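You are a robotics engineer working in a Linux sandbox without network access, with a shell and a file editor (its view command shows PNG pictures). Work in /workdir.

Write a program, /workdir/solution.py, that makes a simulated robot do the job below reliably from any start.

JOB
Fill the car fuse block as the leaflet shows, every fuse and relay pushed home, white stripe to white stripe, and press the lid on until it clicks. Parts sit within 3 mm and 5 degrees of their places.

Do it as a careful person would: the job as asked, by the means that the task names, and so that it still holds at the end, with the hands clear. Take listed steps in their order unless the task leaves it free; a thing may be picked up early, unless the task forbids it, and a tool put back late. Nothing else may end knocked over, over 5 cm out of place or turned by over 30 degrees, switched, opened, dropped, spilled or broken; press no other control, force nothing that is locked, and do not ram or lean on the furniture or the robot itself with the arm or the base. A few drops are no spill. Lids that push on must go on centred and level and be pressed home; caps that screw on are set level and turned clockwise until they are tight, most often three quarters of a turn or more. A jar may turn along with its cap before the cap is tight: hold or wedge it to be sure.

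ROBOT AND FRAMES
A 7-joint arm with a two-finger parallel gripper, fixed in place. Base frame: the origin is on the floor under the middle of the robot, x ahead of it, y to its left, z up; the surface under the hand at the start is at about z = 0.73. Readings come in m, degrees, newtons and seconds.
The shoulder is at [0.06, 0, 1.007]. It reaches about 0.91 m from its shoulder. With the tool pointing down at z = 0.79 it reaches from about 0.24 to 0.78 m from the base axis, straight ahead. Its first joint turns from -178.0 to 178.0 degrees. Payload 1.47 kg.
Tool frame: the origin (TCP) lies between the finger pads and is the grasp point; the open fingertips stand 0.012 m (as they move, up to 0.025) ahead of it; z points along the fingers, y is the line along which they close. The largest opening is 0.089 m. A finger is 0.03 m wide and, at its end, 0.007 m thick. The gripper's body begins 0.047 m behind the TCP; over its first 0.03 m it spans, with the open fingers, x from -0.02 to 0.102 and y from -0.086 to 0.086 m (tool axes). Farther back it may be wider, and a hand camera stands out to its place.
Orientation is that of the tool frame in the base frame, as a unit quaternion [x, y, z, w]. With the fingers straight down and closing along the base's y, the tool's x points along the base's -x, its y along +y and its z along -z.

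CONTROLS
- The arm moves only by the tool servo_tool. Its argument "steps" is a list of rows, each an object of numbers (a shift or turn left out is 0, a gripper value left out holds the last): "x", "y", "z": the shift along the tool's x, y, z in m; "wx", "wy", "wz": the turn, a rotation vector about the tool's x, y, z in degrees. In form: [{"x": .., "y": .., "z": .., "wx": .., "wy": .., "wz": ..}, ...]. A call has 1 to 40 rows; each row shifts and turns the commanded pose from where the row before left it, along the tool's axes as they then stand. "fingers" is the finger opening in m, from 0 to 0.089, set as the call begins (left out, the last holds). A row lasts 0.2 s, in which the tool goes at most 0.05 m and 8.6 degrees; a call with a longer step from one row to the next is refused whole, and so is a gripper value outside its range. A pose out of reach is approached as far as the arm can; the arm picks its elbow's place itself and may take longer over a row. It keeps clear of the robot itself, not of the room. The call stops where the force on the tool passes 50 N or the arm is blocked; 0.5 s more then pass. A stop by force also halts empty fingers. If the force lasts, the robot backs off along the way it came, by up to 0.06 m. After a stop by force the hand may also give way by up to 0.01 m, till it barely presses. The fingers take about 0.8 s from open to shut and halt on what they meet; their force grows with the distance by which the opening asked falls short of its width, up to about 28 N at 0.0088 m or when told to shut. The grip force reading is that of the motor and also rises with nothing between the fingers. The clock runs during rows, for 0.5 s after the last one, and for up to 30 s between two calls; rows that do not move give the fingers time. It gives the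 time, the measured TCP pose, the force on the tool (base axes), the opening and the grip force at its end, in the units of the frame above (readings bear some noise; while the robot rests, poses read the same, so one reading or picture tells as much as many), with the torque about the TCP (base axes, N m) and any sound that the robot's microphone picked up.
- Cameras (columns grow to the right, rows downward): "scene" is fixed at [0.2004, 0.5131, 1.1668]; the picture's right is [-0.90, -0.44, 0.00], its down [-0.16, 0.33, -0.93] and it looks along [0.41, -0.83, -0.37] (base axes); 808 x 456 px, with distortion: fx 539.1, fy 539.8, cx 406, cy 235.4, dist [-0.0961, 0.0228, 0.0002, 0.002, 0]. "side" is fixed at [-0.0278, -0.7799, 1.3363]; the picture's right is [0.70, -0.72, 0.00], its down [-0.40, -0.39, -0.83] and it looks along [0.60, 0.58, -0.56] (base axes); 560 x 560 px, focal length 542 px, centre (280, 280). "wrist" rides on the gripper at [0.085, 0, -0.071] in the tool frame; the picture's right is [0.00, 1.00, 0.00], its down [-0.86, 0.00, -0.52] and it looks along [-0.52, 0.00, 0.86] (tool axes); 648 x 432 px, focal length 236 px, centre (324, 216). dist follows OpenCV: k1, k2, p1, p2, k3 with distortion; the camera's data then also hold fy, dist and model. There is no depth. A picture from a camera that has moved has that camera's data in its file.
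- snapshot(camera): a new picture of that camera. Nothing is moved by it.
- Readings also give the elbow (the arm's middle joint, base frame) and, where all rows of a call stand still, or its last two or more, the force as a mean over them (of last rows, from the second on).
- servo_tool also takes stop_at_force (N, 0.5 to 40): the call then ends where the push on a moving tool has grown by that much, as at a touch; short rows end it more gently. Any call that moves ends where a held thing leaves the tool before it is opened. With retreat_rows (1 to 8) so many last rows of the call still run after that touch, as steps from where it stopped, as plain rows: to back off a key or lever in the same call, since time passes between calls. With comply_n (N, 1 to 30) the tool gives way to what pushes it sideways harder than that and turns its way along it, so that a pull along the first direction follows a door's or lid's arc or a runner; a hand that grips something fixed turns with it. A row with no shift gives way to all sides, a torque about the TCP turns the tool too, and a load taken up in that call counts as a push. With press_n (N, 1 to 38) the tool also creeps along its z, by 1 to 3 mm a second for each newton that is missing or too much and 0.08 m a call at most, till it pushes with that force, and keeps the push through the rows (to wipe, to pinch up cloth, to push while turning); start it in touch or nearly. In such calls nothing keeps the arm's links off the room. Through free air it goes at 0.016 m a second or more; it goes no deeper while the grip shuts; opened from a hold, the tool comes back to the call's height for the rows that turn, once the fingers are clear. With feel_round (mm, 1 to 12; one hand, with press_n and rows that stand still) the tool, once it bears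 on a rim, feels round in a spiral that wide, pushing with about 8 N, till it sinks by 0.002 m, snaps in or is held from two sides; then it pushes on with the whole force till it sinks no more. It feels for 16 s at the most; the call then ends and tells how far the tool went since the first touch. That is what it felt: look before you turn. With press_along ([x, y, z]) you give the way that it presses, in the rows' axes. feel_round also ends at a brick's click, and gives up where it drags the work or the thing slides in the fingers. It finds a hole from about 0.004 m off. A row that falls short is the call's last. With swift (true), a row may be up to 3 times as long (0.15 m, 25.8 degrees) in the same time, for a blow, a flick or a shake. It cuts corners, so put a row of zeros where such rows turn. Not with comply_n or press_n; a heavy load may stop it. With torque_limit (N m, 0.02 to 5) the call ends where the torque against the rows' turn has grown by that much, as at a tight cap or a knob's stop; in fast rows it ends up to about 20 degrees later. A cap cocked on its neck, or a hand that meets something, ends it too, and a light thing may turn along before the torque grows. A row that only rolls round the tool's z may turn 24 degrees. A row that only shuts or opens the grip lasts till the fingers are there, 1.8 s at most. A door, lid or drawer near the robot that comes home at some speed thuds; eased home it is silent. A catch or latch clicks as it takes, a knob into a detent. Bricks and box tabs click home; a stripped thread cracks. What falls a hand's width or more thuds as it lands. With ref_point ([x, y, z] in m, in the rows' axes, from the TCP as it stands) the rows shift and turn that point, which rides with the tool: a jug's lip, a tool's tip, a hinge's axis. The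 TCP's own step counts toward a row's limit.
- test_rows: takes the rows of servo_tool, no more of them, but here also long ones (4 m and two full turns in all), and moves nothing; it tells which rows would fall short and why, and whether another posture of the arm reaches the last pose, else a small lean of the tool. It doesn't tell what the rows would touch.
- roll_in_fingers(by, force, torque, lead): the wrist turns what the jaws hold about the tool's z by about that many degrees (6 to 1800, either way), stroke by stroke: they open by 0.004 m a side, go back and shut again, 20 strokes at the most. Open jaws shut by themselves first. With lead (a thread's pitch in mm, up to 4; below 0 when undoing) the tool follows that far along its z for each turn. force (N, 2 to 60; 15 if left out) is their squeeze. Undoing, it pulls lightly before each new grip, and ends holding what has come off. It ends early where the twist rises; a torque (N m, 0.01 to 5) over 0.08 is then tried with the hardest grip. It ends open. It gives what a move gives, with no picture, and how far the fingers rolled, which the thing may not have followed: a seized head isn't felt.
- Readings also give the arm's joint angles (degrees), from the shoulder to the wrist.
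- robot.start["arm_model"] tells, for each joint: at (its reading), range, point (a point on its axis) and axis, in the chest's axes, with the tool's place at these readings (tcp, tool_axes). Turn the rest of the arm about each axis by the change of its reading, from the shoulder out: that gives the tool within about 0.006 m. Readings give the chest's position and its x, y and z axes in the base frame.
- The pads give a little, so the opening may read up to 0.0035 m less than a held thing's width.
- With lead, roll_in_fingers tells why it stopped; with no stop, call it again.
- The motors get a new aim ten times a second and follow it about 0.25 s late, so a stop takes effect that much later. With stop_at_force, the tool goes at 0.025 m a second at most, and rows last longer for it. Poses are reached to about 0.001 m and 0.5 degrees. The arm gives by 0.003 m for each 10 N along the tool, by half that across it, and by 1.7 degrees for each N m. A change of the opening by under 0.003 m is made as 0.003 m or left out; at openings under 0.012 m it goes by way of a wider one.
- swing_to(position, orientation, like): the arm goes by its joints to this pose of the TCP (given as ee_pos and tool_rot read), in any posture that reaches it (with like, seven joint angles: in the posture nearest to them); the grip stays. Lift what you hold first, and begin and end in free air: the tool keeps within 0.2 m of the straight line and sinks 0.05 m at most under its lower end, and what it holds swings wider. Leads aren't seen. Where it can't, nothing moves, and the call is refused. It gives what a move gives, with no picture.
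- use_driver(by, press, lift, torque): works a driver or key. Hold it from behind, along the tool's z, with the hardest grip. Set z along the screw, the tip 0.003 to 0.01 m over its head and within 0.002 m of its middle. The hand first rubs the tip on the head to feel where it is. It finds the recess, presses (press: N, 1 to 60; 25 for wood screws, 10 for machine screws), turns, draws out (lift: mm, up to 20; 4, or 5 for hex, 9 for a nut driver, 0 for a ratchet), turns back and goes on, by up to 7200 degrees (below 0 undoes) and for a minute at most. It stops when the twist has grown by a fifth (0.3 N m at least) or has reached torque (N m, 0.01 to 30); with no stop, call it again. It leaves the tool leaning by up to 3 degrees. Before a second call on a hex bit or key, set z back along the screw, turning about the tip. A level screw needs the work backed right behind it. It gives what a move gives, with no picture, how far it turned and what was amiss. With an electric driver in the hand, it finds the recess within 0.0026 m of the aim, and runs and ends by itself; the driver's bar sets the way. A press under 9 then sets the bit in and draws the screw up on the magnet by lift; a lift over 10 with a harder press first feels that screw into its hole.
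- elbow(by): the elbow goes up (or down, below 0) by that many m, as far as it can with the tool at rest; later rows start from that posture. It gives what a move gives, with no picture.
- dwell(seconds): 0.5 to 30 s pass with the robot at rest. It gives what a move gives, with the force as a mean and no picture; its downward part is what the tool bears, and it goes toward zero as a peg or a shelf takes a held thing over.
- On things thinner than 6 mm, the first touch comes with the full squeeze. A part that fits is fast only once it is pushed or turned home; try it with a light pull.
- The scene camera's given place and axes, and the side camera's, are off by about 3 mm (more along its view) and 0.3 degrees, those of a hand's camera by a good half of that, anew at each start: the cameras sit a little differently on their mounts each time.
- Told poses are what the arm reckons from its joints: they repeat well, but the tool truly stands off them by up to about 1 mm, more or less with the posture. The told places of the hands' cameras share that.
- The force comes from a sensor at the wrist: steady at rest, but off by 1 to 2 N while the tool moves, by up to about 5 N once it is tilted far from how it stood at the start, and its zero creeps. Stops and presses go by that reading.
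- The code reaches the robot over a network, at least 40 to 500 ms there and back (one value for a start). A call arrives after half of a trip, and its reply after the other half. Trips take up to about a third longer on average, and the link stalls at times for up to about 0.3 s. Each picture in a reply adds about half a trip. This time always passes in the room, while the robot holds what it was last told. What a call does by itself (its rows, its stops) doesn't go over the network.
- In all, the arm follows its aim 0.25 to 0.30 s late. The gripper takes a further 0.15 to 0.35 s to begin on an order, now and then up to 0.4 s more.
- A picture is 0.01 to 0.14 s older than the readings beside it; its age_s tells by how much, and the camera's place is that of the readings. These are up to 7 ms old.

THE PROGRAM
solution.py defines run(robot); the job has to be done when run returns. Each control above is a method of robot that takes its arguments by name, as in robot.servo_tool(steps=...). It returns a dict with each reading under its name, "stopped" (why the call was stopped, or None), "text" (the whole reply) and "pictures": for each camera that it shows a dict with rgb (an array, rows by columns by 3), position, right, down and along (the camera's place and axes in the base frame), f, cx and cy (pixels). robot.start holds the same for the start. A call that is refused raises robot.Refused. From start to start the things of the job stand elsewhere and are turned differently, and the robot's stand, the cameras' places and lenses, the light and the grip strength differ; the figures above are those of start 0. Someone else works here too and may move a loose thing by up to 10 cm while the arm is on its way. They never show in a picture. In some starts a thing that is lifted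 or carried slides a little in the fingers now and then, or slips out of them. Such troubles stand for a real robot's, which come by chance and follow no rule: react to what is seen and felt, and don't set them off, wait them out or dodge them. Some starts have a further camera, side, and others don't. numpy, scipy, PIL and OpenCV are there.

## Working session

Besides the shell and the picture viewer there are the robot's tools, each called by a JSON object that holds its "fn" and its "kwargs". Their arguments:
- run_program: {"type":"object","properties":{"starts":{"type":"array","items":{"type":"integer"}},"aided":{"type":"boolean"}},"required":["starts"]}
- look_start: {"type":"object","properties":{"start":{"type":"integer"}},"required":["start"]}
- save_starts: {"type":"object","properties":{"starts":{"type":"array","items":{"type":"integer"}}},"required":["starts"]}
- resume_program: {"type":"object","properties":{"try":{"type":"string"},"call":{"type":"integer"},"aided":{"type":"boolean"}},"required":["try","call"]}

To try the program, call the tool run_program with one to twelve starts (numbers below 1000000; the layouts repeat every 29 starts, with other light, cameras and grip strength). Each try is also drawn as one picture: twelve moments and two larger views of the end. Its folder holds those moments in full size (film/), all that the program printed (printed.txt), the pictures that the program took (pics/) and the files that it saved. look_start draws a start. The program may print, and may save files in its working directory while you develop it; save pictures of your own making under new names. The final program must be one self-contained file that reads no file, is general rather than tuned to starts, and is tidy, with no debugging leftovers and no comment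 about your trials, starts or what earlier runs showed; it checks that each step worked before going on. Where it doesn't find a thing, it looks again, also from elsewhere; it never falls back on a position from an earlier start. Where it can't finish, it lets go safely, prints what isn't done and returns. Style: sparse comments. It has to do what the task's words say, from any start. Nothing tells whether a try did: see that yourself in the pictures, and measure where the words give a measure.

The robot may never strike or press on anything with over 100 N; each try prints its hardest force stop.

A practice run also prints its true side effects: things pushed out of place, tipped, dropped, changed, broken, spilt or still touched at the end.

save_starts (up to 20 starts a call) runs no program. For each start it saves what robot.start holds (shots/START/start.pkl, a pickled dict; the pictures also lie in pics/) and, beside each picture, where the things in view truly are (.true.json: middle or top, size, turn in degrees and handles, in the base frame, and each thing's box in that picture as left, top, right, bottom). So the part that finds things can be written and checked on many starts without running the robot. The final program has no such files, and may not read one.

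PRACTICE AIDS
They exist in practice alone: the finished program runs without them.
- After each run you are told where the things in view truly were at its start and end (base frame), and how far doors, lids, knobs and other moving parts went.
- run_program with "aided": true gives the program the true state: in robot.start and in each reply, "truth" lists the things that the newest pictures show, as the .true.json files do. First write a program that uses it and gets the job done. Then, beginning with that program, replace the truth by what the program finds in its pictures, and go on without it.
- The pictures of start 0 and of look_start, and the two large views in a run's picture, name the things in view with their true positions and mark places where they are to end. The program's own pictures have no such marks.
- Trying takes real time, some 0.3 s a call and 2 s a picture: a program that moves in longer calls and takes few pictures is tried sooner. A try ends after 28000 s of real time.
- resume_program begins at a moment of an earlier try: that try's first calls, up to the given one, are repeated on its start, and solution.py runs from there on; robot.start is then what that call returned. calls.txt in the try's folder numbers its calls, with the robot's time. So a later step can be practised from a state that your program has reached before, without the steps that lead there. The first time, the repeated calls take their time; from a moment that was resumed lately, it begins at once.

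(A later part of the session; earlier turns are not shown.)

```bash
cd /workdir && cat src/a_base.py src/b_kin.py src/c_shapes.py src/c_solids.py
```

```text
"""Fills the car fuse block as the leaflet shows and presses its lid on."""
import contextlib
import itertools
import re
from collections import Counter, namedtuple

import cv2
import numpy as np
from scipy import ndimage, sparse
from scipy.spatial.transform import Rotation

MM = 0.001
X, Y, Z = np.eye(3)


# ---------------------------------------------------------------- poses

def unit(v):
    v = np.asarray(v, float)
    return v / (np.linalg.norm(v, axis=-1, keepdims=True) + 1e-12)


def rot(axis, degrees):
    """Rotation matrix (or a stack of them) about a unit axis."""
    a = np.radians(np.asarray(degrees, float))[..., None, None]
    k = np.array([[0, -axis[2], axis[1]], [axis[2], 0, -axis[0]], [-axis[1], axis[0], 0]])
    return np.eye(3) + np.sin(a) * k + (1 - np.cos(a)) * (k @ k)


def pose(p=(0, 0, 0), r=np.eye(3)):
    p, r = np.asarray(p, float), np.asarray(r, float)
    t = np.zeros(np.broadcast_shapes(p.shape[:-1], r.shape[:-2]) + (4, 4))
    t[..., :3, :3], t[..., :3, 3], t[..., 3, 3] = r, p, 1
    return t


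def inv(t):
    r = np.swapaxes(t[..., :3, :3], -1, -2)
    return pose(-(r @ t[..., :3, 3:])[..., 0], r)


def apply(t, points):
    return np.asarray(points, float) @ t[:3, :3].T + t[:3, 3]


def apply_all(ts, points):
    return points @ np.swapaxes(ts[..., :3, :3], -1, -2) + ts[..., None, :3, 3]


def shifted(t, d):
    return pose(t[..., :3, 3] + d, t[..., :3, :3])


def nudged(t, d):
    """Shifts t by d[:3] and turns it in place by the rotation vector d[3:]."""
    return pose(t[:3, 3] + d[:3], cv2.Rodrigues(np.asarray(d[3:], float))[0] @ t[:3, :3])


def rotvec(r):
    return Rotation.from_matrix(r).as_rotvec()


def gap(a, b):
    """Distance and angle in degrees between two poses."""
    return np.linalg.norm(a[:3, 3] - b[:3, 3]), np.degrees(np.linalg.norm(rotvec(a[:3, :3].T @ b[:3, :3])))


def alike(a, b, distance, degrees):
    return bool(np.all(np.less(gap(a, b), (distance, degrees))))


def between(a, b, n):
    """The poses after each of n even steps from a to b."""
    s = np.arange(1, n + 1)[:, None] / n
    turns = Rotation.from_rotvec(s * rotvec(a[:3, :3].T @ b[:3, :3])).as_matrix()
    return pose(a[:3, 3] + s * (b - a)[:3, 3], a[:3, :3] @ turns)


def turn_between(axis, a, b):
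    """Degrees about axis that take a to b."""
    a = a - (a @ axis)[..., None] * axis
    b = b - (b @ axis)[..., None] * axis
    return np.degrees(np.arctan2(np.cross(a, b) @ axis, (a * b).sum(-1)))


def wrap(degrees):
    return (degrees + 180) % 360 - 180


DOWN = np.diag([-1.0, 1.0, -1.0])


# ---------------------------------------------------------------- kinematics

class Kinematics:
    """Forward and closed-form inverse kinematics from the robot's own arm model."""

    def __init__(self, start):
        model = start["arm_model"]
        chest = pose(start["chest position"], np.array(start["chest axes"]).T)
        self.low, self.high = np.array(model["range"]).T
        self.axes = unit(np.array(model["axis"]) @ chest[:3, :3].T)
        self.points = apply(chest, model["point"])
        self.tool = chest @ pose(model["tcp"], np.array(model["tool_axes"]).T)
        back = self.links(-np.array(model["at"]))
        self.axes = np.array([t[:3, :3] @ a for t, a in zip(back, self.axes)])
        self.points = np.array([apply(t, p) for t, p in zip(back, self.points)])
        self.tool = back[-1] @ self.tool
        self.shoulder = self.points[1]

    def joint(self, i, q):
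        r = rot(self.axes[i], q)
        return pose(self.points[i] - r @ self.points[i], r)

    def links(self, q):
        return list(itertools.accumulate((self.joint(i, q[..., i]) for i in range(7)), np.matmul))

    def forward(self, q):
        return self.links(q)[-1] @ self.tool

    def two_turns(self, i, a, b, sign):
        """Angles of the crossed joints i and i + 1 that take the direction a to b."""
        u, v = self.axes[i], self.axes[i + 1]
        along_u, along_v = b @ u, a @ v
        rest = 1 - along_u ** 2 - along_v ** 2
        across = sign * np.sqrt(np.where(rest < -1e-4, np.nan, np.abs(rest)))
        mid = along_u[..., None] * u + along_v[..., None] * v + across[..., None] * np.cross(u, v)
        return turn_between(u, mid, b), turn_between(v, a, mid)

    def inverse(self, tools, last=np.arange(-170.0, 171, 5)):
        """Postures (tools, choices, 7) for angles of the last joint; NaN where there is none."""
        q7 = np.broadcast_to(last, (len(tools), np.shape(last)[-1]))[..., None, None]
        hand = (tools @ inv(self.tool))[:, None, None, None] @ self.joint(6, -q7)
        elbow, wrist, axis = self.points[3], self.points[5], self.axes[3]
        seen = apply_all(inv(hand), self.shoulder[None])[..., 0, :] - wrist
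        upper, fore = self.shoulder - elbow, wrist - elbow
        cos = (upper @ upper + fore @ fore - (seen ** 2).sum(-1)) / (2 * np.linalg.norm(upper) * np.linalg.norm(fore))
        q4 = (turn_between(axis, fore, upper) % 360) - np.degrees(np.arccos(np.where(np.abs(cos) > 1, np.nan, cos)))
        bent = rot(axis, -q4) @ upper - fore
        q5, q6 = self.two_turns(4, unit(seen), unit(bent), np.array([[1], [-1]]))
        r = hand[..., :3, :3] @ rot(self.axes[5], -q6) @ rot(self.axes[4], -q5) @ rot(axis, -q4)
        aim = r @ self.axes[2]
        q1, q2 = self.two_turns(0, np.broadcast_to(self.axes[2], aim.shape), aim, np.array([1, -1]))
        left = rot(self.axes[1], -q2) @ rot(self.axes[0], -q1) @ r
        q3 = turn_between(self.axes[2], self.axes[1], left @ self.axes[1])
        return np.stack(np.broadcast_arrays(q1, q2, q3, q4, q5, q6, q7), -1).reshape(len(tools), -1, 7)

    def strain(self, q):
        """How awkward each posture is: near a limit, stretched, twisted or with a low elbow."""
        room = np.minimum(q - self.low, self.high - q).min(-1)
        elbow = (rot(self.axes[1], q[:, 1]) @ rot(self.axes[2], q[:, 2]) @ (self.points[3] - self.shoulder))[:, 2]
        return (np.exp(-room / 4) + 0.6 * np.exp((30 - q[:, 3]) / 6) + 0.1 * np.exp(-(q[:, 5] / 12) ** 2)
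                + (q[:, 2] / 200) ** 2 + (q[:, 4] / 220) ** 4 + 0.3 * np.exp(-(elbow + 0.03) / 0.03))

    def postures(self, tools, near=None):
        """The most comfortable posture for each pose and its cost, which is infinite out of reach."""
        choices = self.inverse(tools)
        valid = (np.minimum(choices - self.low, self.high - choices).min(-1) > 3) & (choices[..., 3] > 30)
        cost = np.full(valid.shape, np.inf)
        cost[valid] = self.strain(choices[valid])
        if near is not None:
            cost[valid] += np.abs(choices[valid] - near).sum(-1) / 8000
        best = np.arange(len(tools)), cost.argmin(1)
        return choices[best], cost[best]

    def polar(self, points):
        d = points - self.shoulder
        return np.degrees(np.arctan2(d[..., 1], d[..., 0])), np.hypot(d[..., 0], d[..., 1])

    def place(self, bearing, radius, z):
        a = np.radians(bearing)
        x, y = self.shoulder[0] + radius * np.cos(a), self.shoulder[1] + radius * np.sin(a)
        return np.stack(np.broadcast_arrays(x, y, z), -1)


# ---------------------------------------------------------------- colours

(TABLE, RAIL, BASE, BLOCK, TINT, HANDLE, METAL, WHITE,
 GREY, BLACK, PURPLE, GREEN, RED, YELLOW, ORANGE, BLUE, OTHER, BODY) = range(18)
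NAMES = dict(zip(range(GREY, OTHER), "grey black purple green red yellow orange blue".split()))
COLOURS = np.float32([
    (184, 154, 113), (205, 166, 109), (70, 75, 76), (64, 62, 63), (122, 110, 86), (127, 128, 124), (150, 142, 130),
    (228, 222, 216), (155, 152, 153), (46, 44, 44), (110, 68, 137), (44, 146, 61), (197, 35, 28), (227, 185, 16),
    (228, 113, 18), (38, 90, 184)])
GLOSS = (12, 12, 22, 35, 10, 25, 130, 20, 30, 22, 30, 50, 50, 50, 50, 50)
CELLS = (80, 60, 27)


def colour_cell(rgb):
    r, g, b = np.moveaxis(np.log(rgb + 12), -1, 0)
    axes = (np.arcsinh((r - g - 0.08) / 0.15) / 0.08 + 38, np.arcsinh((b - g + 0.1) / 0.25) / 0.09 + 36,
            (r + g + b - 7.5) / 0.36)
    return np.ravel_multi_index([a.astype(int) for a in axes], CELLS, "clip").astype(np.int32)


def colour_odds(n=80000):
    """How likely each colour cell is for each material, under shade, warm bounce light, glare and grain."""
    rng = np.random.default_rng(0)
    odds = []
    for material, (colour, gloss) in enumerate(zip(COLOURS, GLOSS)):
        shaded = rng.random((n, 1)) < (0.1 if material in (TINT, HANDLE) else 0.4)
        light = np.where(shaded, rng.uniform(0.15 if material in (RAIL, BASE) else 0.35, 1, (n, 1)),
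                         rng.normal(1, 0.12, (n, 1)))
        warm = 1 + rng.random((n, 1)) * (1.1 - light).clip(material == METAL, 1) * [0.25, 0, -0.35]
        glare = rng.exponential(gloss, (n, 1)) * (rng.random((n, 1)) < 0.5) * [1.03, 1, 0.98]
        rgb = np.hypot(colour * light * warm, glare).clip(0, 252) * rng.normal(1, [0.012, 0.005, 0.025], (n, 3))
        cells = colour_cell((rgb + rng.normal(0, 1.2, (n, 3))).clip(0))
        odds.append(ndimage.gaussian_filter(np.bincount(cells, minlength=np.prod(CELLS)).reshape(CELLS) / n, 0.8))
    stray = ndimage.gaussian_filter(np.mean(odds, 0), 3) + 1e-6
    odds = [each + 0.1 * ndimage.gaussian_filter(each, (3, 3, 1.5)) + 0.02 * stray for each in odds]
    return np.float32(odds + [stray]).reshape(OTHER + 1, -1)


ODDS = colour_odds()
EVIDENCE = np.log(ODDS / (ODDS + ODDS[OTHER]))


# ---------------------------------------------------------------- shapes (sizes in mm)

OUTLINE, PLAIN, LIGHT, DARK = range(4)


def box(*spans):
    """Low and high corner in m; a single number is a half width."""
    return np.array([(-s, s) if np.isscalar(s) else sorted(s) for s in spans]).T * MM


def corners(b):
    return np.array(list(itertools.product(*b.T)))


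def edge_points(a, b, step, out, faces, kind):
    """Rows of point, tangent, outward direction, the two faces' normals and the kind of edge."""
    n = max(1, round(np.linalg.norm(b - a) / (step * MM)))
    return [np.r_[a + (b - a) * (i + 0.5) / n, unit(b - a), out, faces[0], faces[1], kind] for i in range(n)]


def box_edges(b, step, kind=PLAIN):
    rows = []
    for i, s, t in itertools.product(range(3), (0, 1), (0, 1)):
        j, k = (i + 1) % 3, (i + 2) % 3
        ends = b.copy()
        ends[:, j], ends[:, k] = b[s, j], b[t, k]
        faces = np.eye(3)[j] * (2 * s - 1), np.eye(3)[k] * (2 * t - 1)
        rows += edge_points(*ends, step, faces[0] + faces[1], faces, kind)
    return rows


def mark_edges(x, y, half_x, half_y, z, step, kind):
    """Edges of a rectangle on a face that looks along z."""
    rows = []
    for out, along, far, half in ((X, Y, half_x, half_y), (Y, X, half_y, half_x)):
        for side in (out, -out):
            mid = (np.array([x, y, z]) + side * far) * MM
            rows += edge_points(mid - along * half * MM, mid + along * half * MM, step, side, (Z, Z), kind)
    return rows


def blade_edges(b):
    thin = np.argmin(b[1] - b[0])
    return [row for row in box_edges(b, 5) if row[3 + thin] == 0 and row[2] < -MM]


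class Shape:
    def __init__(self, pieces, edges, solids=None):
        self.pieces = pieces
        self.edges = np.array(edges)
        self.solids = np.array([b for b, _ in pieces] if solids is None else solids)
        self.body = self.solids[0]
        self.middle = self.body.mean(0)
        self.corners = np.vstack([corners(b) for b in self.solids])


FUSE_BLADES = [box((x - 4, x + 4), 0.4, (-12.4, 0)) for x in (-8.2, 8.2)]
FUSE = Shape([(box(14.6, 3.7, (0, 18.1)), BODY), (box(14.6, 4.3, (18.1, 21.6)), BODY)]
             + [(b, METAL) for b in FUSE_BLADES],
             box_edges(box(14.5, 3.8, (0.1, 21.5)), 5.5, OUTLINE) + sum(map(blade_edges, FUSE_BLADES), []),
             [box(14.6, 4.45, (0, 21.6)), box(12.2, 0.5, (-12.7, 0))])

RELAY_PINS = [(0, 8.4, 3.15, 0.4), (8.4, 0, 0.4, 3.15), (-8.4, 0, 0.4, 3.15), (0, -8, 0.4, 3.15)]
RELAY_BLADES = [box((x - a, x + a), (y - b, y + b), (-11.5, 0)) for x, y, a, b in RELAY_PINS]
RELAY = Shape([(box(14, 14, (0, 25)), BODY), (box(11, (8.5, 12.5), (24, 25.05)), WHITE)]
              + [(b, METAL) for b in RELAY_BLADES],
              box_edges(box(13.8, 13.8, (0.2, 24.8)), 6.5, OUTLINE) + sum(map(blade_edges, RELAY_BLADES), [])
              + mark_edges(0, 10.5, 11, 2, 25, 5, LIGHT),
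              [box(14, 14, (0, 25)), box(11, 11, (-12, 0))])

COLUMNS = (-63, -21, 21, 63)
RELAY_ROW, FUSE_ROWS, BLOCK_TOP, LEDGE = 36.9, (-4.1, -37.2), 40, 33
FUSE_BLOCK = Shape(
    [(box(85, 59, (0, BLOCK_TOP)), BLOCK), (box(89, 63, (0, LEDGE)), BLOCK), (box(100, 68, (0, 4)), OTHER),
     (box((-99, -85), (-8, 43), (0, 27)), OTHER)]
    + [(box((x - 10, x + 10), (52.5, 56.5), (39, 40.05)), WHITE) for x in COLUMNS],
    mark_edges(0, 0, 85, 59, BLOCK_TOP, 8, PLAIN)
    + sum((mark_edges(x, 54.5, 10.2, 2.1, BLOCK_TOP, 3, LIGHT) for x in COLUMNS), [])
    + sum((mark_edges(x + dx, y, 5.6, 2.1, BLOCK_TOP, 5, LIGHT)
           for x in COLUMNS for y in FUSE_ROWS for dx in (-8.2, 8.2)), [])
    + sum((mark_edges(x + dx, RELAY_ROW + dy, a + 1.6, b + 1.6, BLOCK_TOP, 5, LIGHT)
           for x in COLUMNS for dx, dy, a, b in RELAY_PINS), []),
    [box(89, 63, (0, BLOCK_TOP)), box(100, 68, (0, 6)), box((-100, -85), (-8, 43), (0, 27))])

LID_TOP, HANDLE_TOP = 38, 56
LID = Shape([(box(25, 6, (LID_TOP, HANDLE_TOP)), HANDLE), (box(89.5, 63.5, (0, LID_TOP)), TINT)],
            box_edges(box(89.5, 63.5, (0, LID_TOP)), 8, DARK) + mark_edges(0, 0, 25, 6, HANDLE_TOP, 2.5, PLAIN))

RAILS, SLOTS, HOLE = (-84, -28, 28, 84), (-4, 56), -62
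RAISED = BOARD_FLOOR, BOARD_TOP = 9, 24
BOARD_PIECES = ([(box(85, 107, (0, BOARD_FLOOR)), BASE)]
                + [(box((-24, 76), (y - 8.5, y + 8.5), RAISED), RAIL) for y in RAILS]
                + [(box(x, 102, RAISED), RAIL) for x in ((-80, -73.5), (-50.5, -44))]
                + [(box((-80, -44), y, RAISED), RAIL)
                   for y in ((-102, -95.5), (-72.5, -39.5), (-16.5, 16.5), (39.5, 72.5), (95.5, 102))])
BOARD = Shape(
    BOARD_PIECES,
    box_edges(box(85, 107, (0, BOARD_FLOOR)), 12, DARK) + mark_edges(HOLE, 0, 18, 102, BOARD_TOP, 10, LIGHT)
    + sum((mark_edges(26, y, 50, 8.5, BOARD_TOP, 9, LIGHT) + mark_edges(HOLE, y, 11.6, 11.6, BOARD_TOP, 8, DARK)
           for y in RAILS), [])
    + sum((mark_edges(x, y, 12.6, 1.1, BOARD_TOP, 9, DARK) for x in SLOTS for y in RAILS), []),
    [box(85, 107, (0, 8))] + [b for b, _ in BOARD_PIECES[1:]])


class Thing:
    def __init__(self, shape, at, colour=OTHER):
        self.shape, self.pose, self.colour, self.trusted = shape, at, colour, False

    @property
    def middle(self):
        return apply(self.pose, self.shape.middle)

    def moved(self, to):
        return Thing(self.shape, to, self.colour)


def solids(things):
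    """Frames and half sizes of the boxes that these things are made of."""
    frames = [t.pose @ pose(t.shape.solids.mean(1)) for t in things] + [np.zeros((0, 4, 4))]
    halves = [np.diff(t.shape.solids, axis=1)[:, 0] / 2 for t in things] + [np.zeros((0, 3))]
    return np.concatenate(frames), np.concatenate(halves)


def clearance(frames, halves, things, far=0.012):
    """The gap, up to far and below zero in overlap, from each box to the things; by separating axes."""
    others, other_halves = solids(things)
    spans = [(np.abs(f[:, :3, :3]) @ h[..., None])[..., 0] for f, h in ((frames, halves), (others, other_halves))]
    close = True
    for k in range(3):
        close = close & (np.abs(frames[:, None, k, 3] - others[:, k, 3]) < spans[0][:, None, k] + spans[1][:, k] + far)
    i, j = np.nonzero(close)
    between = inv(frames[i]) @ others[j]
    r, t, a, b = between[:, :3, :3], between[:, :3, 3], halves[i], other_halves[j]
    size, p, q = np.abs(r), [1, 2, 0], [2, 0, 1]
    crossed = (np.abs(t[:, q, None] * r[:, p] - t[:, p, None] * r[:, q]) - a[:, p, None] * size[:, q]
               - a[:, q, None] * size[:, p] - b[:, None, p] * size[..., q] - b[:, None, q] * size[..., p] - 1e-6)
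    gaps = np.c_[np.abs(t) - a - (size * b[:, None]).sum(2),
                 np.abs((r * t[..., None]).sum(1)) - b - (size * a[..., None]).sum(1),
                 (crossed / np.sqrt((1 - r ** 2).clip(1e-9))).reshape(-1, 9)]
    least = np.full(len(frames), far)
    np.minimum.at(least, i, gaps.max(1))
    return least


def apart(thing, others, far=0.012):
    return clearance(*solids([thing]), others, far).min()
```

```bash
cd /workdir && cat src/f_plan.py src/g_arm.py
```

```text
# ---------------------------------------------------------------- planning

FINGER = [(15, 0, 7.5, 0, 42), (9, 0, 14, 8, 42), (13, 3, 24, 38, 62)]
HAND = np.array([box((-22, 33), 55, (-47, -110)), box(13, 86, (-40, -100)), box((-57, 0), 35, (-85, -123)),
                 box((30, 103), 24, (-66, -80)), box((30, 115), 24, (-80, -104)), box(42, 55, (-110, -165)),
                 box(48, 48, (-165, -330))])
GRIP = np.dtype([("hold", float, (4, 4)), ("width", float), ("opening", float), ("cost", float), ("turn", int)])
SKEWS = ([np.eye(3)] + [rot(axis, a) for axis in (X, Y) for a in (-6, 6)]
         + [rot(axis, a) for axis in (X, Z, unit(X + Z), unit(X - Z)) for a in (-24, -12, 12, 24)])


def make_grips(body, axis, turns, step):
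    """Grips across one axis of a box, for these attitudes of the tool in the box's frame."""
    ticks = [[body[:, k].mean()] if k == axis else np.arange(body[0, k] + MM / 2, body[1, k], MM) for k in range(3)]
    plane = np.array(list(itertools.product(*ticks)))
    grips = [np.zeros(0, GRIP)]
    for turn in turns:
        p, side = plane @ turn, np.abs(turn[axis]) * (body[1, axis] - body[0, axis]) / 2
        x, z = (a.reshape(-1, 1) for a in np.meshgrid(p[:, 0].mean() + np.arange(-20, 21, 4) * MM,
                                                      np.arange(p[:, 2].max() + side[2] + 3 * MM, p[:, 2].min(), -step * MM)))
        held = (np.abs(p[:, 0] - x) + side[0] < 0.014) & (p[:, 2] + side[2] < z - MM)
        enough = held.sum(1) >= 12
        x, z, held = x[enough, 0], z[enough, 0], held[enough]
        area = held.sum(1)
        centre = held @ p / area[:, None]
        each = np.zeros(len(area), GRIP)
        each["width"] = 2 * side[1]
        each["opening"] = 2 * (side[1] + np.abs(held * (p[:, 1] - centre[:, 1:2])).max(1)) + 0.006
        each["hold"] = pose(np.c_[x, centre[:, 1], z - fingertip(2 * side[1])] @ turn.T, turn)
        each["cost"] = 12 / area + 8 * np.linalg.norm(centre - p.mean(0), axis=1) + 5 * np.abs(x - centre[:, 0])
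        each["turn"] = hash(turn.round(3).tobytes())
        grips.append(each)
    return np.concatenate(grips)


def attitudes(axis, step):
    """The tool's turns round a closing line along this axis."""
    y, z = np.eye(3)[axis], Y if axis == 2 else -Z
    first = np.c_[np.cross(y, z), y, z]
    return np.array([first @ rot(Z, flip) @ rot(Y, a) for flip in (0, 180) for a in range(0, 360, step)])


GRIPS = {shape: np.concatenate([make_grips(shape.body, axis, attitudes(axis, 10), step) for axis, step in enumerate(steps)])
         for shape, steps in ((FUSE, (1.2, 3)), (RELAY, (3, 3)), (LID, (3, 3)))}


def rough_grips(part, skews=SKEWS, steep=0.72):
    """Grips that may sit askew or end to end: good enough to lay a part elsewhere."""
    body, blades = part.shape.solids
    whole = np.array([blades[0], np.r_[blades[1, :2], body[1, 2]]])
    grips = []
    for axis, skew in itertools.product(range(3), skews):
        turns = attitudes(axis, 15) @ skew
        tools = part.pose[:3, :3] @ turns
        turns = turns[(tools[:, 2, 2] < -steep) & (np.abs(tools[:, 2, 1]) < abs(part.pose[2, axis]) + 0.15)]
        grips.append(make_grips(whole if axis == 2 else body, axis, turns, 1.2 if part.shape is FUSE else 3))
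        grips[-1]["cost"] += 2 * np.linalg.norm(rotvec(skew))
    return np.concatenate(grips)


def touches(kin, thing, point):
    """Ways to set the shut fingertips on a point of a thing, given as grips."""
    across = rot(Z, kin.polar(point)[0]) @ Y
    leans = np.repeat([0, 10, 20, 35], 24)
    heading = turn_between(Z, X, thing.pose[:3, np.abs(thing.pose[2, :3]).argmin()])
    turns = rot(across, -leans) @ rot(Z, heading + np.arange(96) * 15) @ DOWN
    tips = np.c_[-np.tanh(turns[:, 2, :2] * 30) * [0.015, 0.006], np.full(96, fingertip(0))]
    grips = np.zeros(96, GRIP)
    grips["hold"] = inv(thing.pose) @ pose(point, turns) @ pose(-tips)
    grips["cost"], grips["turn"] = leans / 60, np.arange(96)
    return grips


def way_out(tools):
    """The steepest way up that keeps the pads in their planes."""
    return unit(Z - tools[..., 2:3, 1] * tools[..., :3, 1])


Move = namedtuple("Move", "cost part grip target kind")
NO_MOVE = Move(np.inf, None, None, None, None)


def cheapest(moves):
    return min(moves, key=lambda move: move.cost, default=NO_MOVE)


class Planner:
    """Chooses how to take a part and where to put it, by the risk of each way."""

    def __init__(self, kin, ground):
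        self.kin, self.ground, self.reach, self.shunned = kin, ground, {}, []

    def reach_cost(self, at, middle, grips):
        turns, first, which = np.unique(grips["turn"], return_index=True, return_inverse=True)
        tools = pose(apply(at, middle), at[:3, :3] @ grips["hold"][first, :3, :3]) @ pose([0, 0, -0.02])
        keys = [np.rint(t[:3] * [30, 30, 30, 300]).astype(int).tobytes() for t in tools]
        if new := [i for i, key in enumerate(keys) if key not in self.reach]:
            low, high = (self.kin.postures(shifted(tools[new], lift * Z))[1] for lift in (0, 0.09))
            self.reach.update(zip((keys[i] for i in new), np.maximum(low, high)))
        return np.array([self.reach[key] for key in keys])[which]

    def risk(self, part, grips, others, straddle=False):
        """The cost of having the hand at each grip of a part, among these other things."""
        cost = np.full(len(grips), np.inf)
        tools = part.pose @ grips["hold"]
        fingers = np.array(finger_boxes(0, FINGER))
        boxes = np.concatenate([fingers, HAND])
        halves, n = np.diff(boxes, axis=1)[:, 0] / 2, len(fingers)
        centres = np.tile(boxes.mean(1), (len(grips), 1, 1))
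        centres[:, :n, 1] += np.sign(centres[:, :n, 1]) * grips["opening"][:, None] / 2
        centres[:, :n, 2] += (fingertip(grips["width"]) - fingertip(0))[:, None]
        up = tools[:, None, 2]
        low = (centres * up[..., :3] - halves * np.abs(up[..., :3])).sum(-1) + up[..., 3] - self.ground.z
        least, scale = np.repeat([[0.4, 1.2], [5, 4]], [n, len(HAND)], 0).T * MM
        keep = np.flatnonzero((low > least + 0.4 * MM).all(1) & (tools[:, 2, 2] < -0.3))
        if len(keep):
            cost[keep] = self.reach_cost(part.pose, part.shape.middle, grips[keep])
            keep = keep[np.isfinite(cost[keep])]
        if not len(keep):
            return cost
        frames = tools[keep, None] @ pose(centres[keep])
        halves = np.tile(halves, (len(keep), 1))
        near = [t for t in others if np.linalg.norm(t.middle - part.middle) < (0.4 if t.colour == OTHER else 0.2)]
        free = low[keep] + MM
        for lift in (0, 0.015):
            lifted = shifted(frames, lift * way_out(frames)).reshape(-1, 4, 4)
            free = np.minimum(free, clearance(lifted, halves, near, 0.02).reshape(free.shape))
            if straddle:
                free = np.minimum(free, clearance(lifted, halves, [part], 0.02).reshape(free.shape) + MM)
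        wall = self.ground.room(apply_all(tools[keep], np.vstack([corners(b) for b in boxes]))).min(1)
        clear = (free > least).all(1) & (wall > 0)
        cost[keep] += np.where(clear, np.exp(((least - free) / scale).max(1).clip(None, 0)), np.inf)
        for failed in self.shunned:
            if np.linalg.norm(apply(failed, 0.02 * Z) - part.middle) < 0.03:
                cost += 0.4 * np.exp(-((tools - failed)[:, :3, :3] ** 2).sum((1, 2)) / 2)
        return cost

    def best(self, part, grips, costs, targets, others, bound=np.inf):
        """The cheapest move to one of the targets, each of them (cost, pose, kind)."""
        best = NO_MOVE._replace(cost=bound)
        for extra, target, kind in sorted(targets, key=lambda t: t[0]):
            lean = np.arccos(-(target[2, :3] @ grips["hold"][:, :3, 2].T).clip(-1, 1))
            total = costs + extra + (np.where(lean < 0.55, 2.5 * lean, np.inf) if kind == "seat" else 0.1 * lean)
            keep = np.flatnonzero(total < best.cost)
            if len(keep):
                total = total[keep] + self.risk(part.moved(target), grips[keep], others)
                best = cheapest([best, Move(total.min(), part, grips[keep[total.argmin()]], target, kind)])
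        return best if best.part else NO_MOVE

    def spots(self, part, others, room):
        """A few bare places on the table, well within reach and clear of other things."""
        points = self.ground.bare[::3]
        radius = self.kin.polar(points)[1]
        free = clearance(pose(points), np.tile([0, 0, 0.1], (len(points), 1)), others, room)
        cost = np.linalg.norm(points - part.middle, axis=1) + 30 * (room - free) + 60 * (radius - 0.56) ** 2
        cost[free < room - 0.04] = np.inf
        for _ in range(2):
            if np.isfinite(cost).any():
                spot = points[cost.argmin()]
                cost[np.linalg.norm(points - spot, axis=1) < 0.12] = np.inf
                yield spot, self.kin.polar(spot)[0]

    def seats(self, part, sockets):
        """A relay goes straight in only from upright, where its stripe can be checked from above."""
        turns = (0,) if part.shape is RELAY else (0, 180)
        cost = np.inf if part.shape is RELAY and part.pose[2, 2] < 0.7 else 0
        return [(cost, socket @ pose(r=rot(Z, a)), "seat") for socket in sockets for a in turns]

    def stands(self, part, board, seats, others):
        """Places where a part stands upright, so that it can be taken again from above."""
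        if part.shape is RELAY:
            return [(1 + 0.1 * i, pose(spot + 0.012 * Z, rot(Z, bearing + a)), "stand")
                    for i, (spot, bearing) in enumerate(self.spots(part, others, 0.08)) for a in range(0, 360, 30)]
        grips = GRIPS[FUSE][GRIPS[FUSE]["hold"][:, 2, 2] < -0.9]
        grips = grips[grips["cost"] < 0.15]
        onward = (np.min([self.risk(part.moved(seat), grips, others) for _, seat, _ in seats], 0)
                  + 2.5 * np.arccos(-grips["hold"][:, 2, 2].clip(-1, 1)))
        places = ([(1, x, y, 0, "slot") for x in SLOTS for y in RAILS]
                  + [(1.5, HOLE, y, a, "hole") for y in RAILS for a in (45, -45)])
        targets = []
        for cost, x, y, a, kind in places:
            there = part.moved(board.pose @ pose(np.array([x, y, BOARD_TOP]) * MM, rot(Z, a)))
            if apart(there, [t for t in others if t is not board]) > 0.004:
                cost += (self.risk(there, grips, others) + onward).min()
                targets += [(cost, there.pose @ pose(r=rot(Z, flip)), kind) for flip in (0, 180)]
        return targets

    def rests(self, part, others):
        """Places on the table where a part lies so that it is easy to take."""
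        if part.shape is LID:
            return [(1 + 0.1 * i, pose(spot, rot(Z, bearing + a)), "rest")
                    for i, (spot, bearing) in enumerate(self.spots(part, others, 0.17)) for a in range(0, 360, 45)]
        lying = pose(r=rot(Y, -90)) @ pose(r=rot(Z, (90, -90) if part.shape is FUSE else (0, 90, 180, -90)))
        return [(2.5 + 0.1 * i + abs(a) / 300,
                 pose(spot + part.shape.body[1, 1] * Z, rot(Z, bearing + a)) @ side @ pose(-part.shape.middle), "rest")
                for i, (spot, bearing) in enumerate(self.spots(part, others, 0.09))
                for a in (0, 45, -45, 90, -90, 135, -135, 180) for side in lying]

    def slides(self, part, board, others, turns, distances):
        """Places that a part can slide to, rated by how well it could be gripped there."""
        def free(thing):
            return apart(thing.moved(shifted(thing.pose, 0.002 * Z)), others)

        def effort(thing, grips):
            return np.min(grips["cost"] + self.risk(thing, grips, others), initial=3)

        lying = [*laid_flat(part, self.ground.z)[:2], part]
        plain = [(grips := rough_grips(t, SKEWS[:1], 0.85))[grips["cost"] < 0.7] for t in lying]
        tight, now = min(free(part), 0) - 0.4 * MM, effort(part, plain[-1])
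        for heading, turn, far in itertools.product(range(0, 360, 15), turns, distances):
            slide = np.r_[far * rot(Z, heading) @ board.pose[:3, 0], 0, 0, np.radians(turn)]
            if all(free(part.moved(nudged(part.pose, s * slide))) > tight for s in (1, 0.5, 0.25, 0.75, 0.1)):
                ends = zip((t.moved(nudged(t.pose, slide)) for t in lying), plain)
                end, grips = next(pair for pair in ends if free(pair[0]) > tight)
                if plausible(end, others, self.ground) and self.ground.room(end.middle) > 0.03:
                    then = effort(end, grips)
                    yield 3.3 + 6 * far + then + 2 * (then > now - 0.2), nudged(part.pose, slide), "drag"

    def drag(self, part, board, others):
        """The best way to slide a part under the fingertips to where it can be gripped."""
        up = np.abs(part.pose[2, :3]).argmax()
        top = part.middle + part.pose[:3, up] * np.sign(part.pose[2, up]) * np.ptp(part.shape.body[:, up]) / 2
        grips = np.concatenate([touches(self.kin, part, top + side * part.pose[:3, k])
                                for k in range(3) if k != up for side in (0.003, -0.003)])
        costs = grips["cost"] + self.risk(part, grips, others)
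        grips, costs = grips[np.isfinite(costs)], costs[np.isfinite(costs)]
        askew = wrap(4 * turn_between(Z, part.pose[:3, (up + 1) % 3], board.pose[:3, 0])) / 4
        move = self.best(part, grips, costs, self.slides(part, board, others, (0, askew), (0.015, 0.03, 0.05)), others)
        if move.cost > 5 and len(grips):
            bolder = self.slides(part, board, others, (0, -60, 60), (0.025, 0.06, 0.11))
            move = cheapest([move, self.best(part, grips, costs, bolder, others)])
        return move

    def plan(self, part, seats, board, others):
        """The next move for a part on its way to one of these seats; with none, a move out of the way."""
        seats, grips, lid = self.seats(part, seats), GRIPS[part.shape], part.shape is LID
        for _, seat, _ in seats:
            if alike(part.pose, shifted(seat, np.clip((part.pose - seat)[2, 3], 0, 0.009) * Z), 0.0025, 8):
                return Move(0, part, None, seat, "push")
        costs = grips["cost"] + self.risk(part, grips, others, straddle=lid)
        grips, costs = grips[np.isfinite(costs)], costs[np.isfinite(costs)]
        move = self.best(part, grips, costs, seats, others)
        if move.cost > 1.2 and len(grips) and seats and not lid:
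            stands = self.stands(part, board, seats, others)
            move = cheapest([move, self.best(part, grips, costs, stands, others, move.cost)])
        if move.cost > (1 if lid else 2.6):
            rests = self.rests(part, others)
            move = cheapest([move, self.best(part, grips, costs, rests, others, move.cost)])
            if move.cost > 3.2 and not lid:
                grips = rough_grips(part)
                costs = grips["cost"] + self.risk(part, grips, others, straddle=True)
                move = cheapest([move, self.best(part, grips, costs, rests, others, move.cost)])
        if move.cost > 4.2 and not lid:
            move = cheapest([move, self.drag(part, board, others)])
        loose = [t for t in others if t.colour != OTHER]
        covered = min(apart(part.moved(shifted(part.pose, lift * Z)), loose) for lift in (0.005, 0.012)) < -0.002
        return move._replace(cost=move.cost + 1.5 * covered)

    def choose(self, bench):
        """The best move for a part that is due, or else for one that is in its way."""
        board, moves = bench.large[BOARD], {}
        for part in sorted(filter(bench.seats, [*bench.loose, bench.large[LID]]), key=lambda t: -t.pose[2, 2]):
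            moves[part] = self.plan(part, bench.seats(part), board, bench.things(part))
            if moves[part].cost < 2:
                break
        best = cheapest(moves.values())
        for part in moves if best.cost > 3.4 else ():
            near = {t: d for t in bench.loose if t not in moves and (d := np.linalg.norm(t.middle - part.middle)) < 0.07}
            if near and self.plan(part, bench.seats(part), board, bench.things(part, *near)).cost < best.cost - 0.4:
                aside = [self.plan(t, [], board, bench.things(t)) for t in near]
                aside = [move._replace(cost=move.cost + 40 * near[move.part]) for move in aside if move.cost < best.cost]
                if aside:
                    return cheapest(aside)
        return best

    def place(self, part, grip, seats, board, others):
        """The best place for a part that is already in the fingers."""
        targets = self.seats(part, seats)
        if targets and part.shape is not LID:
            targets += self.stands(part, board, targets, others)
        return self.best(part, np.array([grip]), np.zeros(1), targets + self.rests(part, others), others)


# ---------------------------------------------------------------- moving

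TABLE_HEIGHT, TRAVEL_HEIGHT = 0.73, 0.095
GIVE = 0.0006
BOW = (15, 30, 15, 30, 30, 40, 15)


class Snag(Exception):
    """A step did not go as planned."""


def rows_of(way):
    steps = [inv(a) @ b for a, b in zip(way, way[1:])]
    return [dict(zip(("x", "y", "z", "wx", "wy", "wz"), np.r_[t[:3, 3], np.degrees(rotvec(t[:3, :3]))].tolist()))
            for t in steps]


class Arm:
    """Moves the robot and keeps track of the pose it was last told to take."""

    def __init__(self, robot):
        self.robot, self.state, self.kin = robot, robot.start, Kinematics(robot.start)
        self.aim = self.tool
        self.ground = self.load = self.lost = None
        self.heard, self.dice = False, np.random.default_rng(0)

    @property
    def tool(self):
        return pose(self.state["ee_pos"], Rotation.from_quat(self.state["tool_rot"]).as_matrix())

    @property
    def joints(self):
        return np.array(self.state["joint angles"], float)

    @property
    def width(self):
        return self.state["grip_width"]

    @property
    def force(self):
        return np.array(self.state.get("mean force", self.state["wrist_force"]), float)

    def note(self, state):
        self.state = state
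        self.heard |= bool(re.search("snap|click", str(state.get("heard"))))
        if self.load and (self.width < 0.004 or "left the tool" in str(state["stopped"])):
            self.aim, self.lost, self.load = self.tool, self.load.moved(self.tool @ self.load.pose), None
            raise Snag("the part slipped out")

    def move(self, *legs, still=0, **options):
        """Goes straight through (pose, length of a row) legs; tells whether it got to the end."""
        way = [self.aim]
        for target, step in legs:
            distance, angle = gap(way[-1], target)
            way += list(between(way[-1], target, int(max(distance / step, angle / 8.4)) + 1))
        way += way[-1:] * still
        for i in range(0, len(way) - 1, 40):
            self.note(self.robot.servo_tool(steps=rows_of(way[i:i + 41]), **options))
            if self.state["stopped"]:
                path = np.concatenate([between(a, b, 30) for a, b in zip(way, way[1:])])
                self.aim = path[np.linalg.norm((path - self.tool)[:, :3, 3], axis=1).argmin()]
                if "measured" in self.state["stopped"] or not alike(self.aim, self.tool, 0.005, 3):
                    self.aim = self.tool
                return False
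        self.aim = way[-1]
        return True

    def shift(self, by, step=0.02, **options):
        return self.move((shifted(self.aim, by), step), **options)

    def fingers(self, width):
        self.move(still=1, fingers=float(min(width, 0.089)))

    def bear(self, most, floor):
        """Presses down, giving way sideways, until a click, this force or this height; gives how far the hand sank."""
        top, zero = self.tool[2, 3], self.force
        down = 0.4 * unit((self.kin.shoulder - self.aim[:3, 3]) * [1, 1, 0]) - Z
        for _ in range(14):
            push = self.force - zero
            if self.heard or push[2] > most - 1 or self.tool[2, 3] < floor:
                break
            if not self.shift(GIVE * (np.clip(most - push[2], 3, 7) * down + push * [1, 1, 0]), 0.003):
                break
        self.move((self.tool, 0.008))
        return top - self.tool[2, 3]

    def outline(self):
        points = [corners(b) for b in [*finger_boxes(self.width, FINGER), *HAND]]
        if self.load:
            points.append(apply(self.load.pose, self.load.shape.corners))
        return np.vstack(points)

    def above(self, tool):
        """The pose over this one where the hand and its load pass over everything on the table."""
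        low = apply(tool, self.outline())[:, 2].min() - self.ground.z
        return shifted(tool, max(0.0, TRAVEL_HEIGHT - low) * Z)

    def route(self, target, long_way):
        """Poses round the base to a target, low over the table and clear of tall things."""
        (a, b), radii = self.kin.polar(np.array([self.aim[:3, 3], target[:3, 3]]))
        first, last = rot(Z, -a) @ self.aim[:3, :3], rot(Z, -b) @ target[:3, :3]
        axis = unit(np.cross(first[:, 2], last[:, 2]))
        lean = turn_between(axis, first[:, 2], last[:, 2])
        roll = turn_between(last[:, 2], rot(axis, lean) @ first[:, 0], last[:, 0])
        roll -= long_way * np.copysign(360, roll)
        s = np.linspace(0, 1, 61)
        turns = rot(Z, a + s * (b - a)) @ rot(axis, s * lean) @ first @ rot(Z, s * roll)
        tools = pose(self.kin.place(*np.linspace((a, radii[0], self.aim[2, 3]), (b, radii[1], target[2, 3]), 61).T), turns)
        steps = np.max([gap(*pair) for pair in zip(tools, tools[1:])], 0)
        way = []
        for tool in tools[::int(np.clip(1 / np.max(steps / (0.035, 8) + 1e-9), 2, 60))][1:]:
            crowding = max(0, 0.02 - self.ground.room(apply(tool, self.outline())).min())
            way.append(self.above(shifted(tool, crowding * unit((self.kin.shoulder - tool[:3, 3]) * [1, 1, 0]))))
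        return way + [target]

    def travel(self, target):
        """Goes to the pose over a target, in a posture from which the arm can come down to it."""
        hover, options = self.above(target), {} if self.load else {"fingers": WIDE}
        for long_way in (False, True):
            way = self.route(hover, long_way)
            if "short" not in self.robot.test_rows(steps=rows_of([self.aim, *way, target]))["text"]:
                if not self.move(*((tool, 0.045) for tool in way), still=2, **options):
                    break
                strain = self.kin.strain(self.joints[None]) - self.kin.postures(hover[None])[1]
                if alike(hover, self.tool, 0.004, 2) and (self.load or strain < 0.17):
                    return
                break
        self.swing(hover)
        self.move(still=2, **options)

    def safe(self, way):
        """Whether joint moves through these postures keep the hand high, near its ends and off tall things."""
        tools = self.kin.forward(np.concatenate([np.linspace(a, b, 25) for a, b in zip(way, way[1:])]))
        path, points = tools[:, :3, 3], apply_all(tools, self.outline())
        bearing = self.kin.polar(path)[0]
        rooms = [points[..., 2].min(1) - TABLE_HEIGHT - TRAVEL_HEIGHT + 0.01, self.kin.polar(points)[1].min(1) - 0.2,
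                 (30 - np.abs(bearing - bearing.clip(*sorted(bearing[[0, -1]])))) / 100]
        if self.ground:
            rooms.append(self.ground.room(points).min(1))
        return all(room.min() >= min(0, room[0] - 0.005, room[-1] - 0.005) for room in rooms)

    def detour(self, now, goal):
        """A safe way through the joints to a goal, sought among ever wider bows."""
        for spread in np.linspace(0, 1, 1500) ** 0.5:
            stops = now + np.sort(self.dice.random((2, 1)), 0) * (goal - now)
            stops += spread * (self.dice.normal(0, BOW) + self.dice.normal(0, BOW, (2, 7)) / 2)
            way = [now, *stops.clip(self.kin.low + 4, self.kin.high - 4), goal] if spread else [now, goal]
            if self.safe(way):
                return way
        raise Snag("the arm finds no way")

    def stages(self, a, b):
        """Postures from a to b, so close that the tool goes nearly straight between them."""
        path = self.kin.forward(np.linspace(a, b, 9))[:, :3, 3]
        straight = np.abs(path - np.linspace(path[0], path[-1], 9)).max() < 0.1
        if straight and path[[0, -1], 2].min() - path[:, 2].min() < 0.03 and not (self.load and np.abs(b - a).max() > 30):
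            return [b]
        return self.stages(a, (a + b) / 2) + self.stages((a + b) / 2, b)

    def swing(self, target):
        (goal,), (cost,) = self.kin.postures(target[None], self.joints)
        for _ in range(4 if np.isfinite(cost) else 0):
            way = self.detour(self.joints, goal)
            steps = [q for a, b in zip(way, way[1:]) for q in self.stages(a, b)]
            with contextlib.suppress(self.robot.Refused):
                if all(self.swing_joints(self.kin.forward(q), q) for q in steps[:-1]):
                    return self.swing_joints(target, goal)
        raise Snag("a pose is out of reach")

    def swing_joints(self, target, posture):
        """Swings to a pose; tells whether the arm took the posture that was meant."""
        self.note(self.robot.swing_to(position=target[:3, 3].tolist(), like=posture.tolist(),
                                      orientation=Rotation.from_matrix(target[:3, :3]).as_quat().tolist()))
        self.aim = target
        if gap(target, self.tool)[0] > 0.006:
            self.aim = self.tool
            raise Snag("the arm was held up")
        return np.abs(self.joints - posture).max() < 10
```

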